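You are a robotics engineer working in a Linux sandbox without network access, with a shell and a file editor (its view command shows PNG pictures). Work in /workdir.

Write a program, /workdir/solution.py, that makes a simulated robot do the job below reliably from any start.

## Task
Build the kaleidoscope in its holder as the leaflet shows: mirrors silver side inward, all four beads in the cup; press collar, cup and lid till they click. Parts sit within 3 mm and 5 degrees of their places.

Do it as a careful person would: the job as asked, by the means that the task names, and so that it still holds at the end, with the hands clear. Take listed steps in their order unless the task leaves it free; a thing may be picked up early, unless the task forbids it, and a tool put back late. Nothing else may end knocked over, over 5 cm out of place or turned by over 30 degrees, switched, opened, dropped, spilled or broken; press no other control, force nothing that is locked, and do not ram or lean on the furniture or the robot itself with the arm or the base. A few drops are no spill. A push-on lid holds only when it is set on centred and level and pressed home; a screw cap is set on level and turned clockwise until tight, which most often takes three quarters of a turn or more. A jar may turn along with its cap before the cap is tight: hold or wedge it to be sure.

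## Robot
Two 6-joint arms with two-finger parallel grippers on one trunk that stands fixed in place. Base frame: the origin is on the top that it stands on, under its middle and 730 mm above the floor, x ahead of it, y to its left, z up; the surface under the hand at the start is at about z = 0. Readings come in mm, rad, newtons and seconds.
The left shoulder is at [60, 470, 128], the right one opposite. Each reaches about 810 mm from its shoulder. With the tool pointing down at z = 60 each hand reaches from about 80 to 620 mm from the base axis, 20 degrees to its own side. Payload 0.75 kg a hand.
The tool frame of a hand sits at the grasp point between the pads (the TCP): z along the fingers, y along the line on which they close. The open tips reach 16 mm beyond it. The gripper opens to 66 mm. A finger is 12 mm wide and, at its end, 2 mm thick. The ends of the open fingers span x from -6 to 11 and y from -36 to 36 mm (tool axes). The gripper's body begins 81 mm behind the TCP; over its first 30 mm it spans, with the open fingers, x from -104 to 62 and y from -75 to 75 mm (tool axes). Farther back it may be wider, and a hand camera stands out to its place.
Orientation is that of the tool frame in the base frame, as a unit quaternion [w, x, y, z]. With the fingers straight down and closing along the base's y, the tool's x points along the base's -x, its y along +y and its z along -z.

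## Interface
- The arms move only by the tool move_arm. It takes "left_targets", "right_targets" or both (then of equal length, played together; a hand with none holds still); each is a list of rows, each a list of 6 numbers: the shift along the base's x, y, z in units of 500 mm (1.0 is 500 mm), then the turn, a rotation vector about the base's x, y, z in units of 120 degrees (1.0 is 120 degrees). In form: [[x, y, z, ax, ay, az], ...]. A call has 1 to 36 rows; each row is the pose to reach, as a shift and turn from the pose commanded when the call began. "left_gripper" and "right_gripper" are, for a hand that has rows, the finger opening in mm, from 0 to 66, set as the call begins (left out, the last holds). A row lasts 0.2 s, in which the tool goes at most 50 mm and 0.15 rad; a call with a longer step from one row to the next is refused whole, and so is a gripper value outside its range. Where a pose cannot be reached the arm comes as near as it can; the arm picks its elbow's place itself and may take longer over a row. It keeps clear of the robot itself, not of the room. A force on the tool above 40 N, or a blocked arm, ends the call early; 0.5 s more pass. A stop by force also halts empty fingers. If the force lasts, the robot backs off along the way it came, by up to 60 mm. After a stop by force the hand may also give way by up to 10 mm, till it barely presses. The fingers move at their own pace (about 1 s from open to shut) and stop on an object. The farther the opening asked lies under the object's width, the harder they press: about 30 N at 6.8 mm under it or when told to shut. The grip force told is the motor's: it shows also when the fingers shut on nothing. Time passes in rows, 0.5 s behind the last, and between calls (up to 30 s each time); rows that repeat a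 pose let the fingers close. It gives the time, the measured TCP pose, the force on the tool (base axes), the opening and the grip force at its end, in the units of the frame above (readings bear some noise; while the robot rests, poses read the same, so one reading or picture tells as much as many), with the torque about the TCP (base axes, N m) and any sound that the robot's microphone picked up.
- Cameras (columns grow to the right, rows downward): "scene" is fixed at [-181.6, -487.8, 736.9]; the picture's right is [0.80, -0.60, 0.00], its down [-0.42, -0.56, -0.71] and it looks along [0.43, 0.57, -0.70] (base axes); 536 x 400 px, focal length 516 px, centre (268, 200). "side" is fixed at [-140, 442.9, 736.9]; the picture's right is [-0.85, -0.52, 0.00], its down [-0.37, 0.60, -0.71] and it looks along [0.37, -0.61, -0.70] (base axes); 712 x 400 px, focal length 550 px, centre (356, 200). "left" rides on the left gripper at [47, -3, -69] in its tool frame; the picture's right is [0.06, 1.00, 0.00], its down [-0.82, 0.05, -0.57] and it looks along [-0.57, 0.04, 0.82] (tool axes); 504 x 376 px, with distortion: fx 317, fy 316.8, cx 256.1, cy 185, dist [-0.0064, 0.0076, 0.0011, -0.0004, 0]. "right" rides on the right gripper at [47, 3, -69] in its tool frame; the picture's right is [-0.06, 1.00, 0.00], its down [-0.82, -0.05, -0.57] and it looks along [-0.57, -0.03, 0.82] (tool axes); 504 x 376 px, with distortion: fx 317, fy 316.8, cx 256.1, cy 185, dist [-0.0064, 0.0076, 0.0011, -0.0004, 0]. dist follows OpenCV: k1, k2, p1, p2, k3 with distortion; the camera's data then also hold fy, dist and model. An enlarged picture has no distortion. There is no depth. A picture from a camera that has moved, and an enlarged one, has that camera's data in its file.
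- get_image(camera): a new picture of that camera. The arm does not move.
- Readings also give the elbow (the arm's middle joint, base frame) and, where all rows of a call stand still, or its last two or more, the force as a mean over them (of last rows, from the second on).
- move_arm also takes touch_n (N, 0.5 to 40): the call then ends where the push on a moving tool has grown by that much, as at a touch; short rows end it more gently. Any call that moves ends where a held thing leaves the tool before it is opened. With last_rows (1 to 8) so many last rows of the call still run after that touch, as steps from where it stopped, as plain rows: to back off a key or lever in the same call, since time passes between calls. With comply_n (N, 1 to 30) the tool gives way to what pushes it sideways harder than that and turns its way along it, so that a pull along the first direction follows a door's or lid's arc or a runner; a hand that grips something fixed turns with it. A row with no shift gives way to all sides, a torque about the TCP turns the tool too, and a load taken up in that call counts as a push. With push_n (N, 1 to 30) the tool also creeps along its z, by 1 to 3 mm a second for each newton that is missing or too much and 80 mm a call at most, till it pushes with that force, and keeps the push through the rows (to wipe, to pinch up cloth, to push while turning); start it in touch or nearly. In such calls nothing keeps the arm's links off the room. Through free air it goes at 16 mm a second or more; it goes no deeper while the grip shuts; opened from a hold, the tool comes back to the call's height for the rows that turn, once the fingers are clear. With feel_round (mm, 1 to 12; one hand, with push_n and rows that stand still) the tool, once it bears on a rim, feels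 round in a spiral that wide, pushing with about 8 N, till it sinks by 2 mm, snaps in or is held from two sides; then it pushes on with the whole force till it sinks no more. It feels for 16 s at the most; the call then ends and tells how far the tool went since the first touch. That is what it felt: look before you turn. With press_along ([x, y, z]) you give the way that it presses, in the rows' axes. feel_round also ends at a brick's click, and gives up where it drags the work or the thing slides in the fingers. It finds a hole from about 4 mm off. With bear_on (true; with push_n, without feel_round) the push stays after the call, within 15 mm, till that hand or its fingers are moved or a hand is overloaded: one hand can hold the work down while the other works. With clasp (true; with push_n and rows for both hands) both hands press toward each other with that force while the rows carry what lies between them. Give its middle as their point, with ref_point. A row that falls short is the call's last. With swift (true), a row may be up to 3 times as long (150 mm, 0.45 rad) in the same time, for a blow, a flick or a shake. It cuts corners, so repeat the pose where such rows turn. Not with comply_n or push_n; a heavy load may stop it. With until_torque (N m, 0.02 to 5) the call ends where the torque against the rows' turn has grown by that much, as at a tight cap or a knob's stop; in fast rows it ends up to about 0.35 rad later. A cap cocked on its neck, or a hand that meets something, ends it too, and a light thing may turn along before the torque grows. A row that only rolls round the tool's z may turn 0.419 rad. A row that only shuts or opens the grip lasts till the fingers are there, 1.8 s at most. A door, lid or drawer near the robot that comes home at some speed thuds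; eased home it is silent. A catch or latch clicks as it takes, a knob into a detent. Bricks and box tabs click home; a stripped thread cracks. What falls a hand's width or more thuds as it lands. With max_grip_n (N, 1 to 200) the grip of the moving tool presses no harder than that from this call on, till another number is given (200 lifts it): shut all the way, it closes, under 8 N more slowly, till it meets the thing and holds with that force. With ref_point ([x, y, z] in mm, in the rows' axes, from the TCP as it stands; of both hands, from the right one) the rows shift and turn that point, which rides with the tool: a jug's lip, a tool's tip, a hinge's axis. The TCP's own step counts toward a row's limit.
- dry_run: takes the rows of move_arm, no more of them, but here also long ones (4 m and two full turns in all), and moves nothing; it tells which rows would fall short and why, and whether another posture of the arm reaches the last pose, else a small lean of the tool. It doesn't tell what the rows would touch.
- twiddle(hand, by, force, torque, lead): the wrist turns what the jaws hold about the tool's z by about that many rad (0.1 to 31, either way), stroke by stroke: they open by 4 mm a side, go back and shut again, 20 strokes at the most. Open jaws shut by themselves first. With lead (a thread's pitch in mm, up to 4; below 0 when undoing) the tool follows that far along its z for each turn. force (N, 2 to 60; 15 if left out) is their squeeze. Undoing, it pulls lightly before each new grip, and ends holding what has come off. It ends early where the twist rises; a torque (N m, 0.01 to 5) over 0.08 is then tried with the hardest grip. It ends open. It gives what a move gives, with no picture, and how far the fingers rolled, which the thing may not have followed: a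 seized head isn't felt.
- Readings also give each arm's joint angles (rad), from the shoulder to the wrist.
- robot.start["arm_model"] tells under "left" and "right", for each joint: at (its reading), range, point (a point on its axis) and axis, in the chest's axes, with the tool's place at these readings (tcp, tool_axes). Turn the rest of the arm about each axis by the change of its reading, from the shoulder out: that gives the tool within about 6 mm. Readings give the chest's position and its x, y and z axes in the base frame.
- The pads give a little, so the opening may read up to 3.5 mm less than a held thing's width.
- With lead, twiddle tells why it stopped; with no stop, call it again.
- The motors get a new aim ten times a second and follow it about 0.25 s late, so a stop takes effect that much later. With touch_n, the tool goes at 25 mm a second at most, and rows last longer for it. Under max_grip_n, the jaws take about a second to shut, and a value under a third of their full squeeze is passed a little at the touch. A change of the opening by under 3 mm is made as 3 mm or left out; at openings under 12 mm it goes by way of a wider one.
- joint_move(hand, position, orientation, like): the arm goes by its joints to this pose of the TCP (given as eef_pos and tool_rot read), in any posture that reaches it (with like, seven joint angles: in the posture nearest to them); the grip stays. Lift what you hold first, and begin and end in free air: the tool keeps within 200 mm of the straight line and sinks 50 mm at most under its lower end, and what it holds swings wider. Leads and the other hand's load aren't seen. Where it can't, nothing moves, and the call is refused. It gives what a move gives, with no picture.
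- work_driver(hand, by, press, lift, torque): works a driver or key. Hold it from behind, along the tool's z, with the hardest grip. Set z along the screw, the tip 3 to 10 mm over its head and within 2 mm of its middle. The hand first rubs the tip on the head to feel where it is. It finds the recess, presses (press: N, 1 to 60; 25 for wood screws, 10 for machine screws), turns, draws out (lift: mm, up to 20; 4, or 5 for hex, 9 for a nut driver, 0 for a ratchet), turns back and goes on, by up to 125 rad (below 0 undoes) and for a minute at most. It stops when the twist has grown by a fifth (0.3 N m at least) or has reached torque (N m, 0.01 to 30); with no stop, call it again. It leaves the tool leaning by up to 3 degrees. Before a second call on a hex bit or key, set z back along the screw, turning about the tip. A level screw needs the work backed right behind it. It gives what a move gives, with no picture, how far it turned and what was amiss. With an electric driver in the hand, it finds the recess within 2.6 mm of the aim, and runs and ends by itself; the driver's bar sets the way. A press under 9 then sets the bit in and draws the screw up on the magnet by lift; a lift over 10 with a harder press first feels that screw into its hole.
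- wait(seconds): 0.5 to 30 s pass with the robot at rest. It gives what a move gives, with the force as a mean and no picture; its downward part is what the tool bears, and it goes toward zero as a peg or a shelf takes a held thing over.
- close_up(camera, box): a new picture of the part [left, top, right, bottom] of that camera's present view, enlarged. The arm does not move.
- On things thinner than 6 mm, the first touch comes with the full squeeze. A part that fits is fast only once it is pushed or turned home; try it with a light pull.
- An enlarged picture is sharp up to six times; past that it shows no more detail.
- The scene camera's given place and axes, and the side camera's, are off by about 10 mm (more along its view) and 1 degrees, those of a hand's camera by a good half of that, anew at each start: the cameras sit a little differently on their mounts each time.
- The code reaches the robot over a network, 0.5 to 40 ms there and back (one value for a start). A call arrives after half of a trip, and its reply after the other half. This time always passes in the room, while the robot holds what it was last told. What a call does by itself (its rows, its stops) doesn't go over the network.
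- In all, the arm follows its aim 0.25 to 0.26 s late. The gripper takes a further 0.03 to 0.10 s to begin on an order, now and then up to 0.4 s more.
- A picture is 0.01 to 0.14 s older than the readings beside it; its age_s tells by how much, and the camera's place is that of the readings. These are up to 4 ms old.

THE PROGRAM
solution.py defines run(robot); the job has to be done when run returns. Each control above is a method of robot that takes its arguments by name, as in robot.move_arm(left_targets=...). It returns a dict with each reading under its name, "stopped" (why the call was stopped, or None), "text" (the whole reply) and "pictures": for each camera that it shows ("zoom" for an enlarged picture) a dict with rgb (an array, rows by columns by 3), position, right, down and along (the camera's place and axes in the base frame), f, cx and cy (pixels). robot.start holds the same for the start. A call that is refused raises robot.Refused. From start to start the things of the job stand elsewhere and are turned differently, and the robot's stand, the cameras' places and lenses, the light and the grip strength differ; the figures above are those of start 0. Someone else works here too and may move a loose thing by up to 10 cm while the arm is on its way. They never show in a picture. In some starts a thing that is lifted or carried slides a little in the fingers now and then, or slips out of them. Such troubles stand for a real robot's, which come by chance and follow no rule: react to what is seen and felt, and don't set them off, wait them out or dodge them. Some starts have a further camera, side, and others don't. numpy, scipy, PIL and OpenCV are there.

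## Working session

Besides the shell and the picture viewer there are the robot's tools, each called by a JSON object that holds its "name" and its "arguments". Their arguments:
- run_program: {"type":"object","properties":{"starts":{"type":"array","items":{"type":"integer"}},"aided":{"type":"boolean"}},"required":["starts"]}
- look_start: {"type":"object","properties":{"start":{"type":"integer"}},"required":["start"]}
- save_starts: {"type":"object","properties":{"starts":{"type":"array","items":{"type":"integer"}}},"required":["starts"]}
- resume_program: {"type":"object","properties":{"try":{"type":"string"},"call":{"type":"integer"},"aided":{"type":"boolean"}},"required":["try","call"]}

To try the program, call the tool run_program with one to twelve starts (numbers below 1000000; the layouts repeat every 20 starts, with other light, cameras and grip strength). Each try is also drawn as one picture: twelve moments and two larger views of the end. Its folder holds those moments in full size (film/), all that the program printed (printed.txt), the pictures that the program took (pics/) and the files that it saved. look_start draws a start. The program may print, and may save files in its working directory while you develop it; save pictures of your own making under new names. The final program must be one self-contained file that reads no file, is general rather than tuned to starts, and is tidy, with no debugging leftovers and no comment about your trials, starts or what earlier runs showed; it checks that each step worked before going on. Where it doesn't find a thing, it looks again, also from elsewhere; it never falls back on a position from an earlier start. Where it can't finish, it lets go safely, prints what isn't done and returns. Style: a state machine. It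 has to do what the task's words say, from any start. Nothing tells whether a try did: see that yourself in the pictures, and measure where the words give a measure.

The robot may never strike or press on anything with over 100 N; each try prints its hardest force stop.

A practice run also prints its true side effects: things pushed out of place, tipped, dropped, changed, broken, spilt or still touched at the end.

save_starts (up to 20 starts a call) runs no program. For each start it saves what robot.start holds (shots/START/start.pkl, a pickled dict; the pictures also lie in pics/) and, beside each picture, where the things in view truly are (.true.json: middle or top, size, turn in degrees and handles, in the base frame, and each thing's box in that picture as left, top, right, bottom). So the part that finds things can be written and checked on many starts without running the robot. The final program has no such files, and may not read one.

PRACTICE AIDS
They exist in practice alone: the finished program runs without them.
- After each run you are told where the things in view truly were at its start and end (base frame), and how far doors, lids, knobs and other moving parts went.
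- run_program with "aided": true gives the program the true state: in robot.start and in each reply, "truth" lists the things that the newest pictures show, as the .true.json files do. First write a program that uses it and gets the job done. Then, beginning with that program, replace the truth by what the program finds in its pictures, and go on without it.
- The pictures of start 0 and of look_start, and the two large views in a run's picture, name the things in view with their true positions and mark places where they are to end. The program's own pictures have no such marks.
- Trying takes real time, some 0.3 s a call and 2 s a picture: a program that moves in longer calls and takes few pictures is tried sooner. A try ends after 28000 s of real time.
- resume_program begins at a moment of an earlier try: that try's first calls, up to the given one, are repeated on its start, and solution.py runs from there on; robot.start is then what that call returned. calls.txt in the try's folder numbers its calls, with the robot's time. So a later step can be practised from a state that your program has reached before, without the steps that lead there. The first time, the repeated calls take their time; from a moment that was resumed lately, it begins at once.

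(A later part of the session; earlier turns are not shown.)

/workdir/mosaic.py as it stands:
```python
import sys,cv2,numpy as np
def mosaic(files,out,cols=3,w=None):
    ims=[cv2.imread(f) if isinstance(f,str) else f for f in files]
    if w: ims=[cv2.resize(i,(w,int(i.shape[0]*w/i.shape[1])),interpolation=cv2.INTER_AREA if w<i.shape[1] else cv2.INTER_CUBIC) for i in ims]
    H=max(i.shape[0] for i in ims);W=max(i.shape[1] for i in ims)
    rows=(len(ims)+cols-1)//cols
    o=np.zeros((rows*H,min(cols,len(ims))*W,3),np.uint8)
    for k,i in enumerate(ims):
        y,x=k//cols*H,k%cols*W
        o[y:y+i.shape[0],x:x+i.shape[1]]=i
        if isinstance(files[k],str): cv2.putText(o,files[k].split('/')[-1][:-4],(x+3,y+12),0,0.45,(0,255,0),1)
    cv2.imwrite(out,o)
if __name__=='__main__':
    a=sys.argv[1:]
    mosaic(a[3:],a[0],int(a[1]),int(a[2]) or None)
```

```bash
cd /workdir; cat src/g_job.py src/h_run.py dev/trace.py
```

```text
# ---------------------------------------------------------------- the job

SLOT_OFFSET, MIRROR_SEAT, COLLAR_SEAT, CUP_SEAT, LID_SEAT = 11.8, 16.0, 94.0, 120.0, 142.0
CUP_FLOOR, CUP_RIM, BEAD_CIRCLE = CUP_SEAT + 3.9, CUP_SEAT + CUP.height, 12.6
MOUTHS = {"mirror": TUBE_TOP, "collar": TUBE_TOP, "cup": COLLAR_SEAT + COLLAR.height, "bead": CUP_RIM, "lid": CUP_RIM}
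MOST_TRIES = 8

# Views of the left arm, mirrored for the right: the spot looked at, distance, yaw and slant in degrees.
SURVEY = [((-10, 50), 330, -90, 22), ((30, 110), 330, -150, 20), ((-10, 170), 300, -80, 8),
          ((-60, 120), 330, -20, 15), ((-20, 130), 320, 45, 22)]


class Unfinished(Exception):
    pass


def bead_spot(beads):
    """Where to let a bead go: by the cup's wall, clear of those in it and leaving room for more."""
    spots = BEAD_CIRCLE * heading(np.arange(0, 360, 10) * DEG)
    room = np.min([np.linalg.norm((spots - bead[:3, 3])[:, :2], axis=1) for bead in beads] + [np.full(len(spots), 99)], 0)
    return pose(spots[np.abs(room - 18.5).argmin()] + (CUP_RIM - 2) * Z)


class Job:
    """The state machine: each state does one step, checks it, and returns the state that follows."""

    def __init__(self, robot):
        self.robot = robot
        self.arms = [Arm(robot, hand) for hand in ("left", "right")]
        self.parts = [Part(f"mirror {k + 1}", MIRROR, pose(rotation=rot(Z * k * 120 * DEG)) @ pose((SLOT_OFFSET, 0, MIRROR_SEAT)),
                           pose(stand)) for k, stand in enumerate(STANDS)]
        self.parts += [Part("collar", COLLAR, pose(COLLAR_SEAT * Z)), Part("cup", CUP, pose(CUP_SEAT * Z))]
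        self.parts += [Part(colour, BEAD, bead_spot([])) for colour in BEAD_COLOURS]
        self.parts += [Part("lid", LID, pose(LID_SEAT * Z))]
        self.arm = self.part = self.grasp = self.held = None
        self.views = []

    def others(self):
        return [part for part in self.parts if part is not self.part]

    def count_try(self):
        self.part.tries += 1
        if self.part.tries > MOST_TRIES:
            raise Unfinished(f"the {self.part.name} could not be built in")

    # ---- getting about

    def top(self):
        """The height of the tallest thing that stands on the table."""
        return max([TUBE_TOP] + [part.place[2, 3] + part.kind.height for part in self.parts if part.place is not None])

    def cruise(self, kind=None):
        return self.top() + (GRIPS["mirror"][0] + 12 if kind is MIRROR else 40)

    def lift_clear(self):
        height = self.cruise(None if self.held is None else self.part.kind)
        if self.arm.tip()[2, 3] < height - 3:
            self.arm.rise(height - self.arm.tip()[2, 3], step=25)
        return height

    def travel(self, target):
        """Goes up, across above everything, and down to the target."""
        height = self.lift_clear()
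        joints = self.arm.posture_for(shifted(target, Z * max(0, height - target[2, 3])))
        if joints is None:
            raise Stopped("out of reach")
        self.arm.sweep_to(joints)
        if target[2, 3] < height:
            self.arm.line_to(target, step=20)

    def park_pose(self, arm):
        return arm.true.base() @ pose((270, 390 * np.sign(arm.chain.points[0][1]), 230), DOWN)

    def use(self, arm):
        """Parks the arm that worked last, unless it is this one."""
        if self.arm not in (None, arm):
            self.travel(self.park_pose(self.arm))
        self.arm = arm

    # ---- looking

    def capped(self):
        return any(part.built for part in self.parts if part.kind is COLLAR)

    def look(self):
        view = self.arm.picture()
        if self.held is not None:
            hide(view, self.part.kind, self.arm.tip() @ self.held)
        self.arm.learn_from(view, self.capped())
        self.arm.place_view(view)
        return view

    def survey(self, look):
        """Views of the table from the working arm's side."""
        arm, views = self.arm, []
        side = np.sign(arm.chain.points[0][1])
        for (x, y), distance, yaw, slant in SURVEY:
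            turn = rot(Z * side * yaw * DEG) @ rot(Y * (35 - slant) * DEG) @ DOWN
            camera = pose(rotation=turn) @ arm.mount
            target = pose((x, side * y, BOARD_TOP) - camera[:3, 2] * distance - camera[:3, 3], turn)
            if arm.posture_for(target) is not None:
                self.travel(target)
                views.append(look())
        return views

    def find(self, part, views):
        """Looks for a loose part all over the table."""
        if part.kind is BEAD:
            return find_bead(part.name, views, (0, BOARD_TOP), on_table)
        if part.kind is MIRROR:
            return fit_mirror(views, pose(STANDS[self.parts.index(part)]), BOARD_TOP + STAND_HIGH[2])
        taken = [(other.middle(), other.kind.radius) for other in self.parts
                 if other is not part and other.place is not None and other.kind in (COLLAR, LID, CUP)]
        return find_round(part.kind, views, taken + [(np.zeros(3), HOLDER_RADIUS)])

    def find_again(self, part, views):
        """Looks for a loose part close to where it was."""
        if part.kind is BEAD:
            return find_bead(part.name, views, (0, BOARD_TOP),
                             lambda foot: on_table(foot) and np.linalg.norm(foot - part.place[:3, 3]) < 25)
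        if part.kind is not MIRROR:
            return fit_round(part.kind, views, part.middle())[0]
        return fit_mirror(views, part.place, BOARD_TOP + STAND_HIGH[2])

    def find_held(self, view):
        """Finds how the part lies between the fingers."""
        view = copy.copy(view)
        view.pose = self.arm.mount
        if self.part.kind is BEAD:
            return self.held if abs(self.arm.opening - 14.5) < 4 else None
        if self.part.kind is MIRROR:
            view.free = np.ones_like(view.free)
        elif abs(self.arm.opening + 1 - 2 * self.part.kind.radius) > 4:
            return None
        return fit_held(self.part.kind, view, self.held)

    def find_seated(self, part, view):
        """Looks for a part on its seat."""
        if part.kind is BEAD:
            return find_bead(part.name, [view], (CUP_FLOOR, CUP_FLOOR + 10), lambda foot: np.hypot(*foot[:2]) < 18)
        if part.kind is MIRROR:
            return fit_mirror([view], part.seat, TUBE_TOP - 2)
        fit = fit_pose(part.kind.edges, [view], part.seat, weights(2, 2 * DEG), (10, 5, 3), part.kind.contrast)
        return fit.pose if fit.share > 0.45 else None

    # ---- states

    def calibrate(self):
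        """Finds the kit, and learns both arms' true poses from views of it."""
        kit = search_kit(View(self.robot.start["pictures"]["scene"])).pose
        for arm in self.arms:
            arm.true.stand = inv(pose(kit[:3, 3] * (1, 1, 0), rot(Z * rotvec(kit[:3, :3])[2])))
            arm.sweep_to(arm.posture_for(self.park_pose(arm)))
            arm.anchor()
        for arm in self.arms[::-1]:
            self.use(arm)
            views = self.survey(arm.picture)
            arm.mount = fit_mount(views, arm.opening, arm.mount)[0]
            for view in views:
                arm.place_view(view)
                arm.learn_from(view)
            for view in views:
                arm.place_view(view)
            if len(arm.true.seen) < 3:
                raise Unfinished(f"the {arm.hand} hand's camera does not find the kit")
            self.views += views
        return self.find_parts

    def find_parts(self):
        for kind in (COLLAR, LID, CUP, BEAD, MIRROR):
            for part in self.parts:
                if part.kind is kind and not part.built:
                    part.place = self.find(part, self.views)
        return self.choose

    def look_around(self):
        """Takes new views of the whole table."""
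        self.views = []
        for arm in sorted(self.arms, key=lambda arm: arm is not self.arm):
            self.use(arm)
            self.lift_clear()
            arm.grip(66)
            self.views += self.survey(self.look)
        for part in self.parts:
            if not part.built:
                part.place = None
        return self.find_parts

    def choose(self):
        """Takes up the next part of the leaflet, and chooses the arm and the grasp for it."""
        self.part = part = next((part for part in self.parts if not part.built), None)
        if part is None:
            return self.finish
        self.count_try()
        if part.place is None:
            return self.look_around
        if part.kind is BEAD:
            part.seat = bead_spot([other.place for other in self.parts if other.kind is BEAD and other.built])
        self.grasp = choose_grasp(part, self.others(), self.arms, self.cruise(part.kind))
        if self.grasp is None:
            raise Unfinished(f"the {part.name} cannot be reached")
        self.use(self.grasp.arm)
        return self.approach

    def over_part(self, rise):
        """The grasp's pose, drawn back till the fingertips are that far over the part's top."""
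        part = self.part
        return shifted(self.grasp.pick, part.place[:3, 2] * (part.kind.height - GRIPS[part.kind.name][0] + rise))

    def approach(self):
        """Comes down toward the part in two stages, and finds it anew at each."""
        arm, part = self.arm, self.part
        self.lift_clear()
        arm.grip(self.grasp.opening)
        for go, rise in ((self.travel, 60), (arm.line_to, 14)):
            go(self.over_part(rise))
            view = self.look()
            place = self.find_again(part, [view])
            if place is None:
                part.place = self.find(part, [view])
                return self.choose
            hold = inv(part.place) @ self.grasp.pick
            turn = place[:3, :3] if part.kind is MIRROR else swing(part.place[:3, 2], place[:3, 2]) @ part.place[:3, :3]
            moved = np.linalg.norm(place[:3, 3] - part.place[:3, 3]) + 50 * angle_between(place[:3, 2], part.place[:3, 2])
            part.place = pose(place[:3, 3], turn)
            if moved > 8:
                return self.choose
            self.grasp = self.grasp._replace(pick=part.place @ hold)
        return self.take

    def take(self):
        """Lowers the fingers round the part, shuts them and lifts it."""
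        arm, part, pick = self.arm, self.part, self.grasp.pick
        way = -part.place[:3, 2]
        arm.line_to(self.over_part(5))
        arm.settle(pick, np.zeros(3), way, 0.8)
        arm.line_to(shifted(pick, -2 * way), step=6)
        arm.settle(pick, np.zeros(3), way, 0.8, rounds=4)
        for _ in range(3):
            short = (pick[:3, 3] - arm.tip()[:3, 3]) @ way
            if short > 1.2:
                arm.line_to(shifted(arm.tip(), short * way))
        if (pick[:3, 3] - arm.tip()[:3, 3]) @ way > 3.5:
            arm.line_to(self.over_part(30))
            return self.look_around
        arm.grip(0)
        self.held, part.place = inv(arm.tip()) @ part.place, None
        self.held[1, 3] = 0
        arm.clicked = False
        arm.line_to(shifted(arm.tip(), -way * (35 if part.kind is MIRROR else 15)), step=8)
        return self.carry_over

    def seated_tip(self, rise):
        """The tip's pose with the part that high over its seat, turned as planned."""
        part = self.part
        now = self.grasp.put @ self.held
        turn = part.seat[:3, :3] if part.kind is MIRROR else swing(now[:3, 2], Z) @ now[:3, :3]
        return pose(part.seat[:3, 3] + rise * Z, turn) @ inv(self.held)

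    def over_mouth(self, rise):
        return self.seated_tip(MOUTHS[self.part.kind.name] + rise - self.part.seat[2, 3])

    def foot_height(self):
        return carry(self.arm.tip(), self.held[:3, 3])[2]

    def carry_over(self):
        """Lifts the part clear, sees how it is held, and carries it over the tube."""
        self.lift_clear()
        self.held = self.find_held(self.look())
        if self.held is None:
            return self.look_around
        self.travel(self.seated_tip(self.top() + 10 - self.part.seat[2, 3]))
        return self.aim

    def aim(self):
        """Lines the part up just over its mouth."""
        arm = self.arm
        for rise in (8, 4):
            self.held = self.find_held(self.look())
            if self.held is None:
                return self.look_around
            if rise == 8:
                arm.settle(self.over_mouth(rise), self.held[:3, 3], Z, 1.0, rounds=5)
            arm.line_to(self.over_mouth(rise), step=6)
            arm.settle(self.over_mouth(rise), self.held[:3, 3], Z, 0.45)
        return self.release if self.part.kind is BEAD else self.insert

    def insert(self):
        """Lowers the part into its mouth; if it is held up on the way, lifts it to aim anew."""
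        arm, part = self.arm, self.part
        mouth = MOUTHS[part.kind.name]
        for height in (mouth - 7, 65, 30, MIRROR_SEAT + 4) if part.kind is MIRROR else (mouth - 7,):
            arm.line_to(self.seated_tip(height - part.seat[2, 3]), step=4 if height > 80 else 8)
            if self.foot_height() > height + (4 if height > 80 else 7):
                arm.line_to(self.over_mouth(10), step=8)
                self.count_try()
                return self.aim
        if part.kind is not MIRROR:
            return self.press
        arm.line_to(self.seated_tip(0))
        return self.release

    def press(self):
        """Presses the part home while holding it."""
        self.arm.press_down(self.seated_tip(-5)[2, 3])
        return self.release

    def release(self):
        arm, part = self.arm, self.part
        if part.kind is BEAD:
            arm.line_to(self.seated_tip(0))
        arm.grip({"mirror": 9, "bead": 22}.get(part.kind.name, 66))
        self.held, part.place = None, part.seat
        arm.rise(self.top() + 12 - arm.tip()[2, 3], step=8)
        arm.anchor()
        return self.check

    def check(self):
        """Sees that the part sits where it should."""
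        arm, part = self.arm, self.part
        turn = arm.tip()[:3, :3]
        arm.line_to(pose(self.top() * Z + turn @ (12, 0, -38), turn))
        arm.grip(66)
        view = self.look()
        part.place = self.find_seated(part, view)
        for other in self.others():
            if other.kind is BEAD and other.built and part.kind is BEAD:
                place = self.find_seated(other, view)
                other.place = other.place if place is None else place
        part.built = part.place is not None
        if not part.built:
            raise Unfinished(f"the {part.name} is not on its seat")
        return self.choose

    def recover(self):
        """After a move that ended early: gets into free air, and sees whether the part is still held."""
        self.count_try()
        self.arm.rise(20)
        self.arm.anchor()
        return self.look_around if self.held is None else self.carry_over

    def finish(self):
        self.use(None)
        return None


def run(robot):
    job = Job(robot)
    state = job.calibrate
    while state is not None:
        try:
            state = state()
        except Stopped:
            state = job.recover
        except Unfinished as reason:
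            print("Not done:", reason)
            return


# ================= dev tracing
import pickle, time, traceback
np.set_printoptions(precision=2,suppress=True,linewidth=200)
_F=open('log.txt','w'); VIEWS=[]; JOB=[None]; STOP_AFTER=globals().get('STOP_AFTER'); TRUTH=[None]; NOTES=[]
def L(*a): print(' '.join(' '.join(str(x).split()) for x in a),file=_F,flush=True)
def P6(p): return 'None' if p is None else f'{p[:3,3]} z{p[:2,2]/DEG} yaw {np.arctan2(p[1,0],p[0,0])/DEG:.1f}'
def wrap(owner,name,after):
    f=getattr(owner,name)
    def g(*a,**k):
        r=f(*a,**k); after(r,*a,**k); return r
    g.__name__=name
    setattr(owner,name,g)
N=[0]
def F(arm): return np.array(arm.reply.get(arm.hand+'_mean force',arm.reply[arm.hand+'_contact_force'])).round(0)
def _read(r,arm,reply):
    N[0]+=1
    if reply.get('heard') or reply.get('stopped'): L('. !',reply.get('heard'),reply.get('stopped'),'F',F(arm),'w',arm.opening)
    if reply.get('stopped'): NOTES.append(f"{JOB[0].now}:{JOB[0].part and JOB[0].part.name}:{reply['stopped'][:40]}")
wrap(Arm,'read',_read)
def _send(r,arm,places,hold=1,**o):
    if 'push_n' in o: L('. push',o['push_n'],'F',F(arm),'tip',P6(arm.tip()),'w',arm.opening)
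wrap(Arm,'send',_send)
wrap(Arm,'line_to',lambda r,arm,t,*a,**o:L('. line',t[:3,3].round(1),'err',gap(arm.tip(),t)[:3].round(1),(gap(arm.tip(),t)[3:]/DEG).round(1),'F',F(arm)))
_settle=Arm.settle
def settle(arm,t,p,w,tol,rounds=12):
    n=N[0]; e0=carry(arm.tip(),p)-carry(t,p); _settle(arm,t,p,w,tol,rounds)
    if N[0]>n: L('. settle',N[0]-n,e0.round(1),'->',(carry(arm.tip(),p)-carry(t,p)).round(1))
Arm.settle=settle
wrap(Arm,'grip',lambda r,arm,o,**k:L('. grip',o,'->',arm.opening,arm.reply[arm.hand+'_grasp_force']))
NAMES={'mirror':'mirror strip','collar':'tube collar','cup':'bead cup','lid':'frosted lid','bead':'faceted bead'}
class Spy:
    def __init__(s,r): s.r=r; s.start=r.start; s.Refused=r.Refused
    def __getattr__(s,n):
        f=getattr(s.r,n)
        def g(*a,**k):
            out=f(*a,**k)
            if n in('get_image','close_up'): TRUTH[0]=out.get('truth')
            return out
        return g
def things(t): return (t.get('things',t) if isinstance(t,dict) else t) or []
ORIGIN=[None]
def TR(part,place=None):
    if not TRUTH[0] or ORIGIN[0] is None: return ''
    c=[(np.array(t['centre'])-ORIGIN[0],t) for t in things(TRUTH[0]) if t['name']==NAMES[part.kind.name]]
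    if place is not None and c:
        m=carry(place,Z*part.kind.height/2); d,t=min(c,key=lambda x:np.linalg.norm(x[0]-m))
        return f"| true {d} yaw {t.get('yaw')} tilt {t.get('tilt')} est-true {(m-d).round(1)}"
    return '| true '+' '.join(f"{d} tilt {t.get('tilt')};" for d,t in c)
def TUBE():
    c=[t for t in things(TRUTH[0] or []) if t['name']=='kaleidoscope tube']
    return f"tube {np.array(c[0]['centre'])-ORIGIN[0]} {c[0]['yaw']} {c[0]['tilt']}" if c and ORIGIN[0] is not None else ''
_learn=Arm.learn_from
def learn_from(arm,view,capped=False):
    b=view.pose@inv(arm.mount); f=_learn(arm,view,capped); g=gap(view.pose@inv(arm.mount),b)
    j=JOB[0]; view.hand=arm.hand; view.capped=capped; view.mount=arm.mount; view.held=j.held; view.part=j.part and j.part.name; view.state=getattr(j,'now',''); view.truth=TRUTH[0]
    VIEWS.append(view); L(f'. learn v{len(VIEWS)-1}',f and (f.found,round(f.share,2)),g[:3].round(1),(g[3:]/DEG).round(1)); return f
Arm.learn_from=learn_from
def _held(r,j,v): v.found=r; L('. held',P6(r),TR(j.part,None if r is None else j.arm.tip()@r))
wrap(Job,'find_held',_held)
def _again(r,j,p,vs): vs[-1].place=r; L('. again',p.name,P6(r),TR(p,r))
wrap(Job,'find_again',_again)
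def _seated(r,j,p,v): v.place=r; L('. seated',p.name,P6(r),TR(p,r),TUBE())
wrap(Job,'find_seated',_seated)
wrap(Job,'find',lambda r,j,p,vs:L('. find',p.name,P6(r)))
def _state(name):
    f=getattr(Job,name)
    def g(j):
        j.now=name; L(f'{name} {j.part.name if j.part else ""} {j.arm.hand if j.arm else ""} t={j.arm.reply["clock"] if j.arm else 0:.0f} n={N[0]}')
        if name in('look_around','recover'): NOTES.append(f'{name}:{j.part and j.part.name}')
        r=f(j)
        if STOP_AFTER and STOP_AFTER(j,r): return None
        return r
    g.__name__=name; setattr(Job,name,g)
import inspect
for _n,_f in list(vars(Job).items()):
    if _n in 'calibrate find_parts look_around choose approach take carry_over aim insert press release check recover finish give_up push_home set_down look_closer'.split(): _state(_n)
_init=Job.__init__
def init(j,robot): JOB[0]=j; j.now=''; _init(j,robot)
Job.__init__=init
_run=run
def run(robot):
    t0=time.time(); tube=[t for t in things(robot.start.get('truth') or []) if t['name']=='kaleidoscope tube']
    if tube: ORIGIN[0]=np.array(tube[0]['centre'])*(1,1,0)
    try: _run(Spy(robot))
    except Exception: print(traceback.format_exc()[-500:]); L(traceback.format_exc())
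    j=JOB[0]
    print('built',sum(p.built for p in j.parts),''.join(str(p.tries) for p in j.parts),f'{time.time()-t0:.0f}s',' '.join(NOTES)[:300])
    log=[]
    for v in VIEWS: d=dict(v.__dict__); d['rgb']=v.rgb.round().astype(np.uint8); log.append(d)
    pickle.dump(dict(log=log,start=dict(robot.start),arms={a.hand:dict(mount=a.mount,terms=a.true.terms,stand=a.true.stand,seen=a.true.seen,rest=a.true.rest) for a in j.arms}),open('log.pkl','wb'))
```

```bash
cd /workdir; cat dv.py; cat dev/t_edge.py; cat runs/012_start208/log.txt | head -150
```

```text
import glob,pickle,sys,time,os
for f in sorted(glob.glob('/workdir/src/[a-y]_*.py')): exec(compile(open(f).read(),f,'exec'))
np.set_printoptions(precision=2,suppress=True,linewidth=200)
from mosaic import mosaic
def draw(view,items,scale=2,text=''):
    im=cv2.resize(view.rgb.clip(0,255).astype(np.uint8)[:,:,::-1],None,fx=scale,fy=scale,interpolation=cv2.INTER_CUBIC)
    for model,place in items:
        e,px,n=edges_in_view(model,place,view)
        if len(px)==0: continue
        off,st=edge_candidates(view,e,px,n,3,3.0)
        miss=np.where(st>0,np.abs(off),9).min(1)
        for p,m in zip(px,miss):
            cv2.circle(im,tuple(np.round(((p+.5)*scale-.5)*16).astype(int)),12,(0,255,0) if m<1.2 else (0,0,255),-1,cv2.LINE_AA,4)
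    cv2.putText(im,text,(3,28),0,0.5,(0,255,255),1)
    return im
def bundle(builder,G,names,groups,iters=(5,3,2,2),prior=None,contrast=6.0,extra=False,verbose=True):
    """groups: list of [views, place]; builder(eye,g). Refines G[names] and each place."""
    prior=weights(30,5*DEG) if prior is None else prior
    for reach in iters:
        n=len(names)+(3 if extra else 0); H=np.eye(n)*0.05; b=np.zeros(n); tags={}; fits=[]
        for gr in groups:
            f=fit_pose(lambda eye:builder(eye,G),gr[0],gr[1],prior,(reach,2),contrast); gr[1]=f.pose; fits.append(f)
            RR=[];DD=[];OO=[];WW=[]
            for v in gr[0]:
                e,px,nm=edges_in_view(lambda eye:builder(eye,G),gr[1],v)
                if len(px)==0: continue
                off,st=edge_candidates(v,e,px,nm,reach,contrast)
                k=np.argmax(st*np.exp(-.5*(off/(reach/1.5))**2),1); o=off[np.arange(len(k)),k]; ok=st[np.arange(len(k)),k]>0
                at,rows=edge_rows(v,gr[1],e.point,nm); D=np.zeros((len(at),n))
                for j,name in enumerate(names):
                    g=dict(G); g[name]+=1e-5
                    e2,px2,_=edges_in_view(lambda eye:builder(eye,g),gr[1],v)
                    if len(px2)==len(px): D[:,j]=np.sum((px2-px)*nm,1)/1e-5
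                if extra: D[:,-3]=np.sum((px-(v.cx,v.cy))*nm,1)/100; D[:,-2:]=nm
                D[np.abs(D).max(1)>1e3]=0
                w=ok/(1+(o/(reach/3))**2)**2
                RR.append(rows);DD.append(D);OO.append(o);WW.append(w)
                for t,a,c in zip(e.tag,o,ok): tags.setdefault(t,[]).append(a if c else np.nan)
            if not RR: continue
            rows,D,o,w=map(np.concatenate,(RR,DD,OO,WW))
            A=np.linalg.inv(rows.T@(rows*w[:,None])+prior); C=D.T@(rows*w[:,None])
            H+=D.T@(D*w[:,None])-C@A@C.T; b+=D.T@(w*o)-C@A@(rows.T@(w*o))
        d=np.linalg.solve(H,b)
        for j,name in enumerate(names): G[name]+=d[j]
    if verbose:
        sd=0.4*np.sqrt(np.diag(np.linalg.inv(H)))
        print(' '.join(f'{k}={G[k]:.2f}({s:.2f})' for k,s in zip(names,sd)), d[len(names):])
        print(' '.join(f'{t}:n{len(a)},{np.mean(np.abs(a)<1.2):.2f},{np.nanmedian(a):+.2f},{np.nanmedian(np.abs(a)):.2f}|' for t,a in sorted(tags.items())))
    return fits
def load(run):
    D=pickle.load(open(f'/workdir/runs/{run}/log.pkl','rb')); V=[]
    for d in D['log']:
        v=View.__new__(View); v.__dict__.update(d); v.rgb=d['rgb'].astype(np.float32); V.append(v)
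    D['views']=V
    return D
def ortho(v,origin,ax,ay,half,res,gain=1.0,grid=5):
    hx,hy=np.broadcast_to(half,2)
    a=np.arange(-hx,hx,1/res); b=np.arange(-hy,hy,1/res)
    P=np.array(origin,float)+a[None,:,None]*np.array(ax,float)-b[:,None,None]*np.array(ay,float)
    im=(255*(sample(v.rgb,v.project(P))*gain/255).clip(0,1)**0.7).astype(np.uint8)[:,:,::-1].copy()
    for g in np.arange(-(hx//grid)*grid,hx,grid):
        for h in np.arange(-(hy//grid)*grid,hy,grid):
            cv2.circle(im,(int((g+hx)*res),int((h+hy)*res)),2 if g==0 or h==0 else 1,(0,255,0),-1)
    return im
class Fake:
    def __init__(s,start): s.start=start
def recal(D,model=None):
    """relearn both arms from all wide views, tube views first; re-place all views"""
    arms={}
    for h in('left','right'):
        a=Arm(Fake(D['start']),h); d=D['arms'][h]; a.mount=d['mount']; a.true.stand=d['stand']; arms[h]=a
        vs=[v for v in D['views'] if v.hand==h and v.width==504 and v.f<330]
        vs=vs[1:]+vs[:1]
        for v in vs:
            a.place_view(v); a.learn_from(v)
        for v in D['views']:
            if v.hand==h: a.place_view(v)
    D['A']=arms
    return D
def truth_of(D,name):
    O=np.array([t for t in D['truth'] if t['name']=='kaleidoscope tube'][0]['centre'])*(1,1,0)
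    return [(np.array(t['centre'])-O,t) for t in D['truth'] if t['name']==name]
def plot(panels,out='pics/m.png',cols=3,size=(480,320)):
    ims=[]
    for title,x,y,*c in panels:
        x,y=np.array(x,float),np.array(y,float); W,H=size; im=np.full((H,W,3),255,np.uint8); c=c[0] if c else np.zeros(len(x),int)
        x0,x1,y0,y1=x.min(),x.max()+1e-9,y.min(),y.max()+1e-9
        U=lambda a:int(40+(a-x0)/(x1-x0)*(W-50)); V=lambda b:int(H-20-(b-y0)/(y1-y0)*(H-40))
        for lo,hi,ax in((x0,x1,0),(y0,y1,1)):
            st=10**np.floor(np.log10((hi-lo)/2)); st*=1 if (hi-lo)/st<9 else 2
            for g in np.arange(np.ceil(lo/st)*st,hi,st):
                col=(120,)*3 if abs(g)<1e-9 else (220,)*3
                if ax: cv2.line(im,(40,V(g)),(W,V(g)),col); cv2.putText(im,f'{g:.3g}',(0,V(g)+4),0,.38,(0,0,0))
                else: cv2.line(im,(U(g),0),(U(g),H-20),col); cv2.putText(im,f'{g:.3g}',(U(g)-8,H-6),0,.38,(0,0,0))
        pal=[(200,0,0),(0,0,220),(0,150,0),(0,140,220),(160,0,160),(120,120,0)]
        for a,b,k in zip(x,y,c): cv2.circle(im,(U(a),V(b)),2,pal[int(k)%6],-1)
        cv2.putText(im,title,(45,14),0,.5,(0,0,0)); ims.append(im)
    mosaic(ims,out,cols)
RUNS=[f'008_start{s}' for s in range(100,110)]+[f'009_start{s}' for s in range(110,120)]
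from dv import *
import sys
def strip(w,r,txt):
    P=carry(r,np.array([[0,s*15.1,z] for s,z in((np.sign(carry(inv(r),w.pose[:3,3])[1]),0),(np.sign(carry(inv(r),w.pose[:3,3])[1]),102),(-np.sign(carry(inv(r),w.pose[:3,3])[1]),102))]))
    px=w.project(P); x0=int(px[1,0])-16; crop=w.rgb[0:270,x0:x0+32]; S=2
    im=cv2.resize((255*(crop*1.5/255).clip(0,1)**0.7).astype(np.uint8)[:,:,::-1],None,fx=S,fy=S,interpolation=cv2.INTER_CUBIC)
    for p in px: 
        for a,b in((-14,-6),(6,14)): cv2.line(im,(int((p[0]-x0+a)*S),int((p[1]+.5)*S)),(int((p[0]-x0+b)*S),int((p[1]+.5)*S)),(0,0,255))
    cv2.putText(im,txt,(0,535),0,.38,(0,255,255)); return im
runs=globals().get('RUNSEL') or ['011_start101']+sorted(os.path.basename(r) for r in glob.glob('runs/012_*'))
ims=[]; rng=np.random.default_rng(0)
for run in runs:
    V=load(run)['views']; first={}; cnt={}; line_={}
    for k,v in enumerate(V):
        if v.part and v.part.startswith('mirror') and v.state in('carry_over','aim') and v.held is not None:
            cnt[v.part]=cnt.get(v.part,0)+1
            if cnt[v.part]>5: continue
            h=first.setdefault(v.part,v.held)
            w=copy.copy(v); w.pose=v.mount; w.free=np.ones_like(v.free)
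            t=time.time(); r=fit_edge_on(w,h); t=time.time()-t
            if r is None: line_.setdefault(v.part,[]).append('None'); ims.append(strip(w,h,f'{run[-3:]} {k} X')); continue
            sl=pose(rng.normal(0,1,3)*[2,0,2]-[0,0,3],rot(Y*rng.normal()*3*DEG)); r2=fit_edge_on(w,sl@h)
            bad='' if r2 is not None and abs(r2[0,3]-r[0,3])<.6 and abs(r2[2,3]-r[2,3])<2.5 else '*'
            line_.setdefault(v.part,[f'{h[0,3]:.1f},{h[2,3]:.1f} ->']).append(f'{r[0,3]:.1f},{r[1,3]:.1f},{r[2,3]:.1f},{r[0,2]/DEG:.1f}{bad}')
            first[v.part]=r
            ims.append(strip(w,r,f'{run[-3:]} {k}'))
    for p,l in line_.items(): print(run[-3:],p[-1],' '.join(l))
print(t,len(ims))
mosaic(ims[:93],'pics/m.png',31)
calibrate t=0 n=2
. learn v0 (538, 0.84) [ 4. -3.2 3. ] [-3.1 2.8 5.2]
. learn v1 (455, 0.84) [ 0.5 -8.6 1.4] [-0.6 -0.3 -0.3]
. learn v2 (326, 0.93) [0. 0.8 0.7] [-0.1 0.1 -0.1]
. learn v3 (474, 0.83) [-1.4 -0.9 -0.7] [ 0.4 -0.1 -0.1]
. learn v4 (373, 0.88) [-0.2 0.3 0.6] [ 0. -0.2 0.1]
. learn v5 (520, 0.89) [-0.9 11.9 1.8] [ 0.5 -0.2 1.9]
. learn v6 (412, 0.81) [ 1.6 -4.3 0.2] [-0.1 0.2 -0. ]
. learn v7 (230, 0.91) [-0.1 -1. 0.3] [0.2 0.1 0.1]
. learn v8 (376, 0.81) [0.3 1.4 0.8] [-0.5 0.3 0.1]
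. learn v9 (362, 0.87) [ 0.9 -0. -0.8] [ 0.3 0.1 -0.2]
find_parts left t=48 n=17
. find collar [-88.52 210.77 11.96] z[0.04 0.41] yaw 0.0
. find lid [ 60.92 -199.84 12.18] z[-0.14 -0.23] yaw -0.0
. find cup [ 25.25 -95.52 12.64] z[-0.02 -0.11] yaw 0.0
. find red [-87.83 54.42 12. ] z[0. 0.] yaw 0.0
. find green [-119.74 -196.1 12. ] z[0. 0.] yaw 0.0
. find orange [ -5.63 109.65 12. ] z[0. 0.] yaw 0.0
. find purple [ -47.45 -157.34 12. ] z[0. 0.] yaw 0.0
. find mirror 1 [30.41 75.35 12.43] z[-0.22 -0.02] yaw -0.3
. find mirror 2 [ 29.51 134.7 11.94] z[0.37 0.47] yaw 0.3
. find mirror 3 [ 29.8 195.26 12.05] z[0.16 0.35] yaw -0.4
choose left t=48 n=17
approach mirror 1 left t=48 n=17
. grip 16.0 -> 16.1 0.1
. learn v10 (209, 0.72) [0.1 0.5 1.5] [ 0.1 -0.2 0.1]
. again mirror 1 [30.21 75.42 12.52] z[ 0.06 -0.06] yaw -0.1 | true [30. 75. 63.] yaw -90.0 tilt 0 est-true [0.3 0.4 0.5]
. line [ 30.3 75.3 128.5] err [ 0.2 -0.6 0.6] [-0.1 -0. 0. ] F [ 1. -1. 3.]
. learn v11 (176, 0.68) [-0.2 0.2 -0.3] [0. 0. 0.]
. again mirror 1 [29.95 75.52 12.86] z[0.19 0.03] yaw -0.3 | true [30. 75. 63.] yaw -90.0 tilt 0 est-true [0.1 0.5 0.9]
take mirror 1 left t=65 n=21
. line [ 30.3 75.6 119.9] err [-0.3 0.1 0.1] [-0.2 -0.2 -0.1] F [-0. -1. 4.]
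. line [ 30.3 75.6 106.9] err [-0.1 -0. -0.2] [-0.1 -0.2 -0.2] F [ 0. -1. 4.]
. line [ 30.2 75.5 104.9] err [-0.1 0. -0.2] [ 0.1 0. -0. ] F [ 0. -0. 4.]
. grip 0 -> 1.3 33.0
. line [ 30. 75.4 138.4] err [ 0.3 0.4 -1.3] [ 0.4 0. -0. ] F [ 0. -2. -5.]
carry_over mirror 1 left t=72 n=26
. line [ 30.3 75.8 218. ] err [-0.2 -0.4 -0.4] [0. 0. 0.4] F [-0. 0. -5.]
. learn v12 (178, 0.9) [-0. 0.2 0.2] [ 0. 0. -0.1]
. held [ 0.97 0.12 90.16] z[-0.18 -0.1 ] yaw 90.0 | true [ 30. 76. 177.] yaw -90.0 tilt 1 est-true [-0.3 0.7 1.7]
. line [ 11.8 -0.7 214.2] err [ 0.9 -0.1 0.8] [-0.1 0.1 0.1] F [ 0. -2. 5.]
aim mirror 1 left t=76 n=29
. learn v13 (286, 0.96) [-0.1 -0.6 -0.7] [ 0.3 -0.2 0.2]
. held [ 1.05 0.02 90.25] z[-0.28 -0.04] yaw 90.0 | true [ 13. -1. 173.] yaw -90.0 tilt 0 est-true [-0.4 0.3 2. ]
. line [ 11.8 -0.6 202.2] err [ 0.6 -0.3 -1.7] [ 0.3 -0. 0.1] F [ 4. -14. 5.]
. settle 5 [ 0.6 0.1 -1.7] -> [ 0.2 0.1 -1.3]
. learn v14 (295, 0.98) [-0.2 -0. 0.1] [-0. 0.1 -0. ]
. held [ 0.91 0.23 90.35] z[-0.22 -0.14] yaw 89.9 | true [ 12. 0. 160.] yaw -90.0 tilt 0 est-true [-0.1 -0.1 1.6]
. line [ 11.8 -0.6 198.3] err [-0.2 -0.9 1.4] [-0.1 0. 0.1] F [ 1. 0. -2.]
. settle 3 [-0.2 -1.1 1.4] -> [-0.2 0.2 1.1]
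insert mirror 1 left t=87 n=39
. line [ 11.8 -0.6 187.3] err [ 0.3 -0.4 0. ] [-0. 0.1 0. ] F [ 4. -13. 4.]
. line [ 11.8 -0.6 155.4] err [ 0.5 -0.3 1.7] [-0.2 0. -0.1] F [ 3. -11. 2.]
. line [ 11.8 -0.6 120.4] err [0.6 0.2 0.3] [-0. -0.2 -0.2] F [ 1. -2. 3.]
. line [ 11.8 -0.6 110.4] err [-0.5 -0.4 1.1] [ 0. -0. 0.1] F [0. 0. 4.]
. line [ 11.8 -0.6 106.4] err [-0.5 0. 1.2] [-0.1 -0. 0.2] F [ 0. -2. 8.]
release mirror 1 left t=94 n=44
. grip 9 -> 8.6 0.1
. line [ 11.4 -0.8 130. ] err [ 0.2 0.7 -3.7] [0.4 0.2 0.1] F [ 1. -1. -5.]
check mirror 1 left t=99 n=47
. line [ 0.1 12. 156. ] err [ 0.9 0.7 -0.8] [ 0.3 0.1 -0. ] F [-0. -0. -5.]
. grip 66 -> 65.9 0.0
. learn v15 (388, 0.83) [ 0. 0.3 -0.1] [-0.1 0.1 0. ]
. seated mirror 1 [11.86 -0.54 16.19] z[-0.18 -0.16] yaw 0.1 | true [11. -1. 67.] yaw -90.0 tilt 0 est-true [0.7 0.3 0.2] tube [ 0. 0. 58.] -90.0 0
choose mirror 1 left t=102 n=49
approach mirror 2 left t=102 n=49
. grip 16.0 -> 16.1 0.2
. learn v16 (223, 0.78) [-0.2 0.5 0.3] [-0.1 -0. 0.1]
. again mirror 2 [ 29.94 135. 12.06] z[-0.08 0.5 ] yaw 0.5 | true [ 30. 135. 63.] yaw -90.0 tilt 0 est-true [-0.1 0.4 0.1]
. line [ 29.8 136. 128.1] err [0.3 0.6 0.5] [-0.1 -0.4 -0.1] F [ 1. -1. 5.]
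. learn v17 (197, 0.68) [-0. -0.4 -0.3] [ 0. 0. -0.1]
. again mirror 2 [ 29.77 134.98 12.3 ] z[0.13 0.4 ] yaw -0.5 | true [ 30. 135. 63.] yaw -90.0 tilt 0 est-true [-0.1 0.3 0.3]
take mirror 2 left t=108 n=52
. line [ 30. 135.7 119.3] err [0. 0.8 0.4] [-0.2 0. 0.2] F [-0. 0. 4.]
. line [ 30. 135.6 106.3] err [ 0.9 -0.5 0.3] [ 0.1 -0.1 -0. ] F [ 0. -1. 4.]
. settle 1 [ 0.9 -0.5 2.3] -> [0.6 0.1 1.7]
. line [ 30.6 135.7 104.3] err [-0.1 0.1 -0.4] [0.3 0.2 0.1] F [0. 2. 2.]
. grip 0 -> 1.3 33.0
. line [ 30.4 135.8 138.7] err [ 0.1 -0.6 0.2] [ 0.2 0.1 -0.1] F [-1. -1. -7.]
carry_over mirror 2 left t=116 n=58
. line [ 30.5 135.2 222.2] err [-0.3 1.7 -0.8] [-0.1 -0.1 -0. ] F [-0. -1. -5.]
. learn v18 (94, 0.82) [ 0. -0.1 -0. ] [-0. 0. 0.]
. held [ 0.54 -0.11 91.15] z[-0.04 0.06] yaw 90.2 | true [ 30. 136. 180.] yaw -91.0 tilt 0 est-true [-0.1 1.4 1.2]
. line [ -5.5 10.5 219.3] err [-1.3 -0.2 0.2] [0.2 0.1 0.2] F [-1. -0. 3.]
aim mirror 2 left t=124 n=62
. learn v19 (318, 0.92) [0.7 1.1 0.1] [-0.2 0.1 -0. ]
. held [ 1.07 -0.16 90.63] z[ 0.43 -0.1 ] yaw 90.7 | true [ -7. 10. 174.] yaw 30.0 tilt 1 est-true [-0.3 0.5 6.1]
. settle 3 [-1.3 0.6 17.2] -> [-0.7 0.1 14.5]
. line [ -4.6 11.4 202.5] err [ 0.9 -1.3 -1.1] [0.2 0.1 0.1] F [ 3. -13. 4.]
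. settle 2 [ 0.7 -1. -1.1] -> [ 0.1 0.3 -1.2]
. learn v20 (314, 0.93) [-0. 0. -0.] [-0. 0. 0.]
. held [ 1.19 -0.43 89.72] z[0.57 0.01] yaw 90.9 | true [ -5. 10. 156.] yaw 31.0 tilt 1 est-true [-0.7 -0.1 6.6]
. line [ -4.3 11.6 197.6] err [ 0.3 -1.1 -0.5] [-0.3 -0.1 -0.1] F [ 3. -12. 3.]
. settle 4 [ 0.4 -1.5 -0.5] -> [ 0.1 -0. -0.5]
insert mirror 2 left t=136 n=73
. line [ -4.3 11.6 186.6] err [-0.1 -0.4 1.4] [-0.1 -0.1 -0.1] F [ 3. -11. 3.]
. line [ -4.3 11.6 154.7] err [-0.8 -0.2 2.5] [-0.1 0.1 0.2] F [ 0. -2. 4.]
. line [ -4.3 11.6 119.7] err [0.2 0.7 0.7] [-0.1 -0.1 -0.3] F [ 1. -1. 3.]
. line [ -4.3 11.6 109.7] err [ 0.1 -0.7 2. ] [-0. 0.2 -0.1] F [ 0. -2. 9.]
. line [ -4.3 11.6 105.7] err [ 0.1 -1.6 5.8] [-0.3 -0.1 -0.1] F [ 0. -2. 16.]
release mirror 2 left t=143 n=78
. grip 9 -> 8.7 0.1
. line [ -3.9 10.2 130.2] err [-0.1 0.6 -4.2] [0.6 0.1 0. ] F [ 1. -2. -5.]
check mirror 2 left t=147 n=81
. line [-10.1 -6.1 156.2] err [-0.1 0.1 0.8] [-0.1 -0. -0. ] F [-2. 10. -4.]
. grip 66 -> 65.9 0.1
. learn v21 (317, 0.9) [-0.9 -0.5 -0. ] [ 0. -0.3 -0. ]
. seated mirror 2 [-5.64 10.33 16.28] z[-0.51 -0.17] yaw 121.3 | true [-6. 9. 67.] yaw 31.0 tilt 0 est-true [-0.1 1.2 0.3] tube [ 0. 0. 58.] -89.0 0
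choose mirror 2 left t=152 n=83
approach mirror 3 left t=152 n=83
. grip 16.0 -> 15.8 0.2
. learn v22 (241, 0.72) [-0.7 -0.4 0.1] [ 0.1 -0.2 -0. ]
. again mirror 3 [ 29.59 195.16 12.14] z[-0.16 0.22] yaw 0.5 | true [ 30. 195. 63.] yaw -90.0 tilt 0 est-true [-0.6 0.4 0.1]
. line [ 29.3 195.6 128.1] err [ 0.5 -0.1 -1.5] [ 0.1 0.1 -0.1] F [ 0. -1. 5.]
. learn v23 (179, 0.8) [ 0.2 -1.4 0.1] [0.1 0. 0.1]
. again mirror 3 [ 29.25 194.78 12.28] z[ 0.16 -0.25] yaw -0.3 | true [ 30. 195. 63.] yaw -90.0 tilt 0 est-true [-0.6 -0.4 0.3]
take mirror 3 left t=161 n=87
. line [ 29.6 194.3 119.3] err [ 0.1 0.2 -0.9] [-0. 0. 0.1] F [ 1. -0. 3.]
. line [ 29.5 194.4 106.3] err [-0.1 0.7 0.5] [ 0. 0. -0.] F [1. 0. 5.]
. line [ 29.5 195. 104.3] err [ 0.2 -0.3 0.2] [-0. -0. 0.] F [ 1. -1. 4.]
. grip 0 -> 1.3 33.5
. line [ 29.3 194.8 138.2] err [-0.4 1.2 -1.2] [0.2 0.1 0.1] F [ 0. -1. -4.]
carry_over mirror 3 left t=169 n=92
. line [ 28.9 196. 222.3] err [-1.9 0.6 -0.2] [-0. -0. -0.2] F [ 1. -1. -5.]
. learn v24 (78, 0.7) [0.2 0. 0. ] [ 0. -0. 0.]
. held [-1.07 0.29 90.92] z[ 0.15 -0.17] yaw 90.0 | true [ 28. 196. 182.] yaw -91.0 tilt 0 est-true [-0.7 0.1 0.2]
. line [ -5.2 -10.6 219.2] err [ 0.4 -1.2 -3.1] [ 0. -0. 0.1] F [ 3. -15. 5.]
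aim mirror 3 left t=179 n=96
. learn v25 (314, 0.92) [-0.6 1. -0.2] [-0.2 -0.2 -0. ]
. held [-1.02 0.13 91.13] z[-0.04 -0.06] yaw 89.9 | true [ -5. -11. 175.] yaw 150.0 tilt 0 est-true [-1. 0.6 0.8]
. line [ -5. -10.7 203. ] err [-0.2 -1.2 1.4] [-0.3 -0.1 0.1] F [ 3. -11. 4.]
. settle 8 [ 0. -1.6 1.4] -> [0.1 0.1 0.7]
. learn v26 (311, 0.93) [ 0. -0.1 -0. ] [-0. 0. 0.]
. held [-1.01 0.01 91.18] z[-0.05 0.03] yaw 89.9 | true [ -5. -11. 163.] yaw 150.0 tilt 0 est-true [-0.8 0.9 0.6]
. line [ -4.9 -10.7 199.1] err [ 0.5 -1. -0.9] [-0.2 -0.2 -0. ] F [ 3. -13. 4.]
. settle 7 [ 0.8 -1.3 -0.9] -> [-0.2 -0.2 -0.6]
insert mirror 3 left t=196 n=113
. line [ -4.9 -10.7 188.1] err [-0. 0.4 1. ] [0.1 0. 0. ] F [ 2. -10. 4.]
. line [ -4.9 -10.7 156.2] err [ 0.3 -0.2 2.2] [-0.1 -0. 0. ] F [ 1. -7. 3.]
. line [ -4.9 -10.7 121.2] err [0.1 0.1 0.7] [-0.2 -0. 0.1] F [-0. -0. 3.]
. line [ -4.9 -10.7 111.2] err [0. 0.2 1. ] [-0.3 -0. 0.1] F [ 1. -1. 3.]
. line [ -4.9 -10.7 107.2] err [-0.1 0.3 0.7] [0.2 0.1 0.1] F [ 0. -0. 6.]
release mirror 3 left t=203 n=118
. grip 9 -> 8.6 0.1
. line [ -5.1 -11.2 130.3] err [ 0.1 0.7 -5.1] [ 0.8 -0.1 -0. ] F [-0. -2. -5.]
check mirror 3 left t=207 n=121
. line [ 10.4 -6.4 156.2] err [ 0.5 -0.3 -2.6] [0.3 0.2 0.1] F [ 0. -2. -5.]
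. grip 66 -> 65.9 0.1
. learn v27 (329, 0.79) [ 0.5 -0.3 0.2] [0.1 0.1 0.1]
. seated mirror 3 [-6.11 -9.92 16.2 ] z[-0.18 0.06] yaw -119.9 | true [ -6. -10. 67.] yaw 150.0 tilt 0 est-true [-0.3 0.1 0.2] tube [ 0. 0. 58.] -90.0 0
```

View /workdir/start0/pics/000_scene.png

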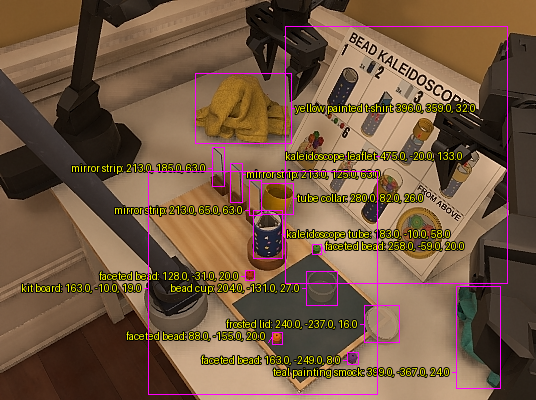

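```bash
cd /workdir; python3 - < dev/t_edge.py
```

```text
101 1 None None None
101 2 None 0.3,0.1,92.8,-0.0 0.6,0.1,92.8,-0.2
101 3 None 0.3,0.1,92.0,0.1* 0.2,0.1,91.6,0.3*
200 1 -0.5,92.5 -> -0.6,0.2,91.7,0.2* -0.3,-0.1,91.3,0.2* -0.7,-0.1,92.1,0.2*
200 2 0.2,92.4 -> 1.7,0.2,91.2,-0.4* 1.7,0.1,91.6,-0.5 1.5,0.2,92.0,-0.5
200 3 1.4,92.0 -> 2.7,0.1,91.2,-0.5 2.5,0.2,91.2,-0.4 2.5,0.5,91.2,-0.4*
202 1 None -0.1,-0.0,92.9,-0.1* -0.1,0.3,92.9,-0.1*
202 2 None 1.1,-0.1,91.5,-0.5 1.1,-0.0,91.5,-0.5
202 3 None 0.1,0.0,92.0,-0.2* 0.1,0.1,92.0,-0.2 0.1,0.0,92.0,-0.2* 0.1,0.2,92.0,-0.2
203 1 None None None None 0.9,-0.0,92.4,-0.5
203 2 None -1.1,0.6,92.8,-0.3 -1.4,0.5,92.8,-0.1
203 3 None 0.9,0.2,93.4,-0.5 0.9,0.1,93.3,-0.5 0.9,0.1,93.3,-0.5 0.9,0.1,93.3,-0.5
204 1 None None None
204 2 None -0.7,1.3,100.7,3.1* 0.2,1.6,97.0,1.9
204 3 None -1.2,0.1,90.9,-0.1* -1.2,0.2,90.9,-0.0* 2.8,1.3,90.9,-3.5 None
205 1 None None None
205 2 None 0.8,0.3,93.1,-0.7* 1.2,0.1,92.7,-0.8* 1.2,0.3,92.7,-0.8 1.2,0.2,92.7,-0.8*
205 3 None 0.8,0.1,91.4,-0.4* 12.4,-2.5,85.7,-5.6*
206 1 -0.1,91.5 -> 0.4,0.4,91.1,-0.1* 0.2,0.5,91.1,0.0 19.6,0.6,84.4,-10.1* 39.9,-0.4,88.1,-21.5 60.6,-0.3,80.1,-32.1*
206 2 -0.1,90.9 -> 1.8,0.7,90.5,-0.5* 1.4,0.5,91.7,-0.7 1.4,0.5,91.3,-0.5
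206 3 -1.0,91.9 -> -1.1,0.3,91.1,0.6* -1.2,0.2,92.8,0.4* 16.6,1.8,85.9,-8.1*
207 1 0.4,92.2 -> -0.1,0.1,91.3,0.4* 0.2,0.2,91.3,0.3* 0.2,0.5,91.3,0.3* 0.2,0.1,90.9,0.4* 0.2,0.4,90.9,0.4*
207 2 0.1,92.1 -> 0.6,0.2,91.7,0.1* 0.4,0.6,92.5,-0.1 -0.0,0.4,92.9,0.1 0.4,0.6,92.5,-0.1 0.4,0.3,92.5,-0.1*
208 1 0.2,90.5 -> 0.7,0.2,90.6,-0.2* 1.2,-0.0,90.6,-0.5* 0.9,0.2,90.6,-0.3*
208 2 None 0.3,0.2,96.2,-0.3 0.0,0.0,96.2,-0.1*
208 3 None -1.4,0.2,92.0,-0.0* -1.1,0.0,92.0,-0.2
0.10463118553161621 94
```

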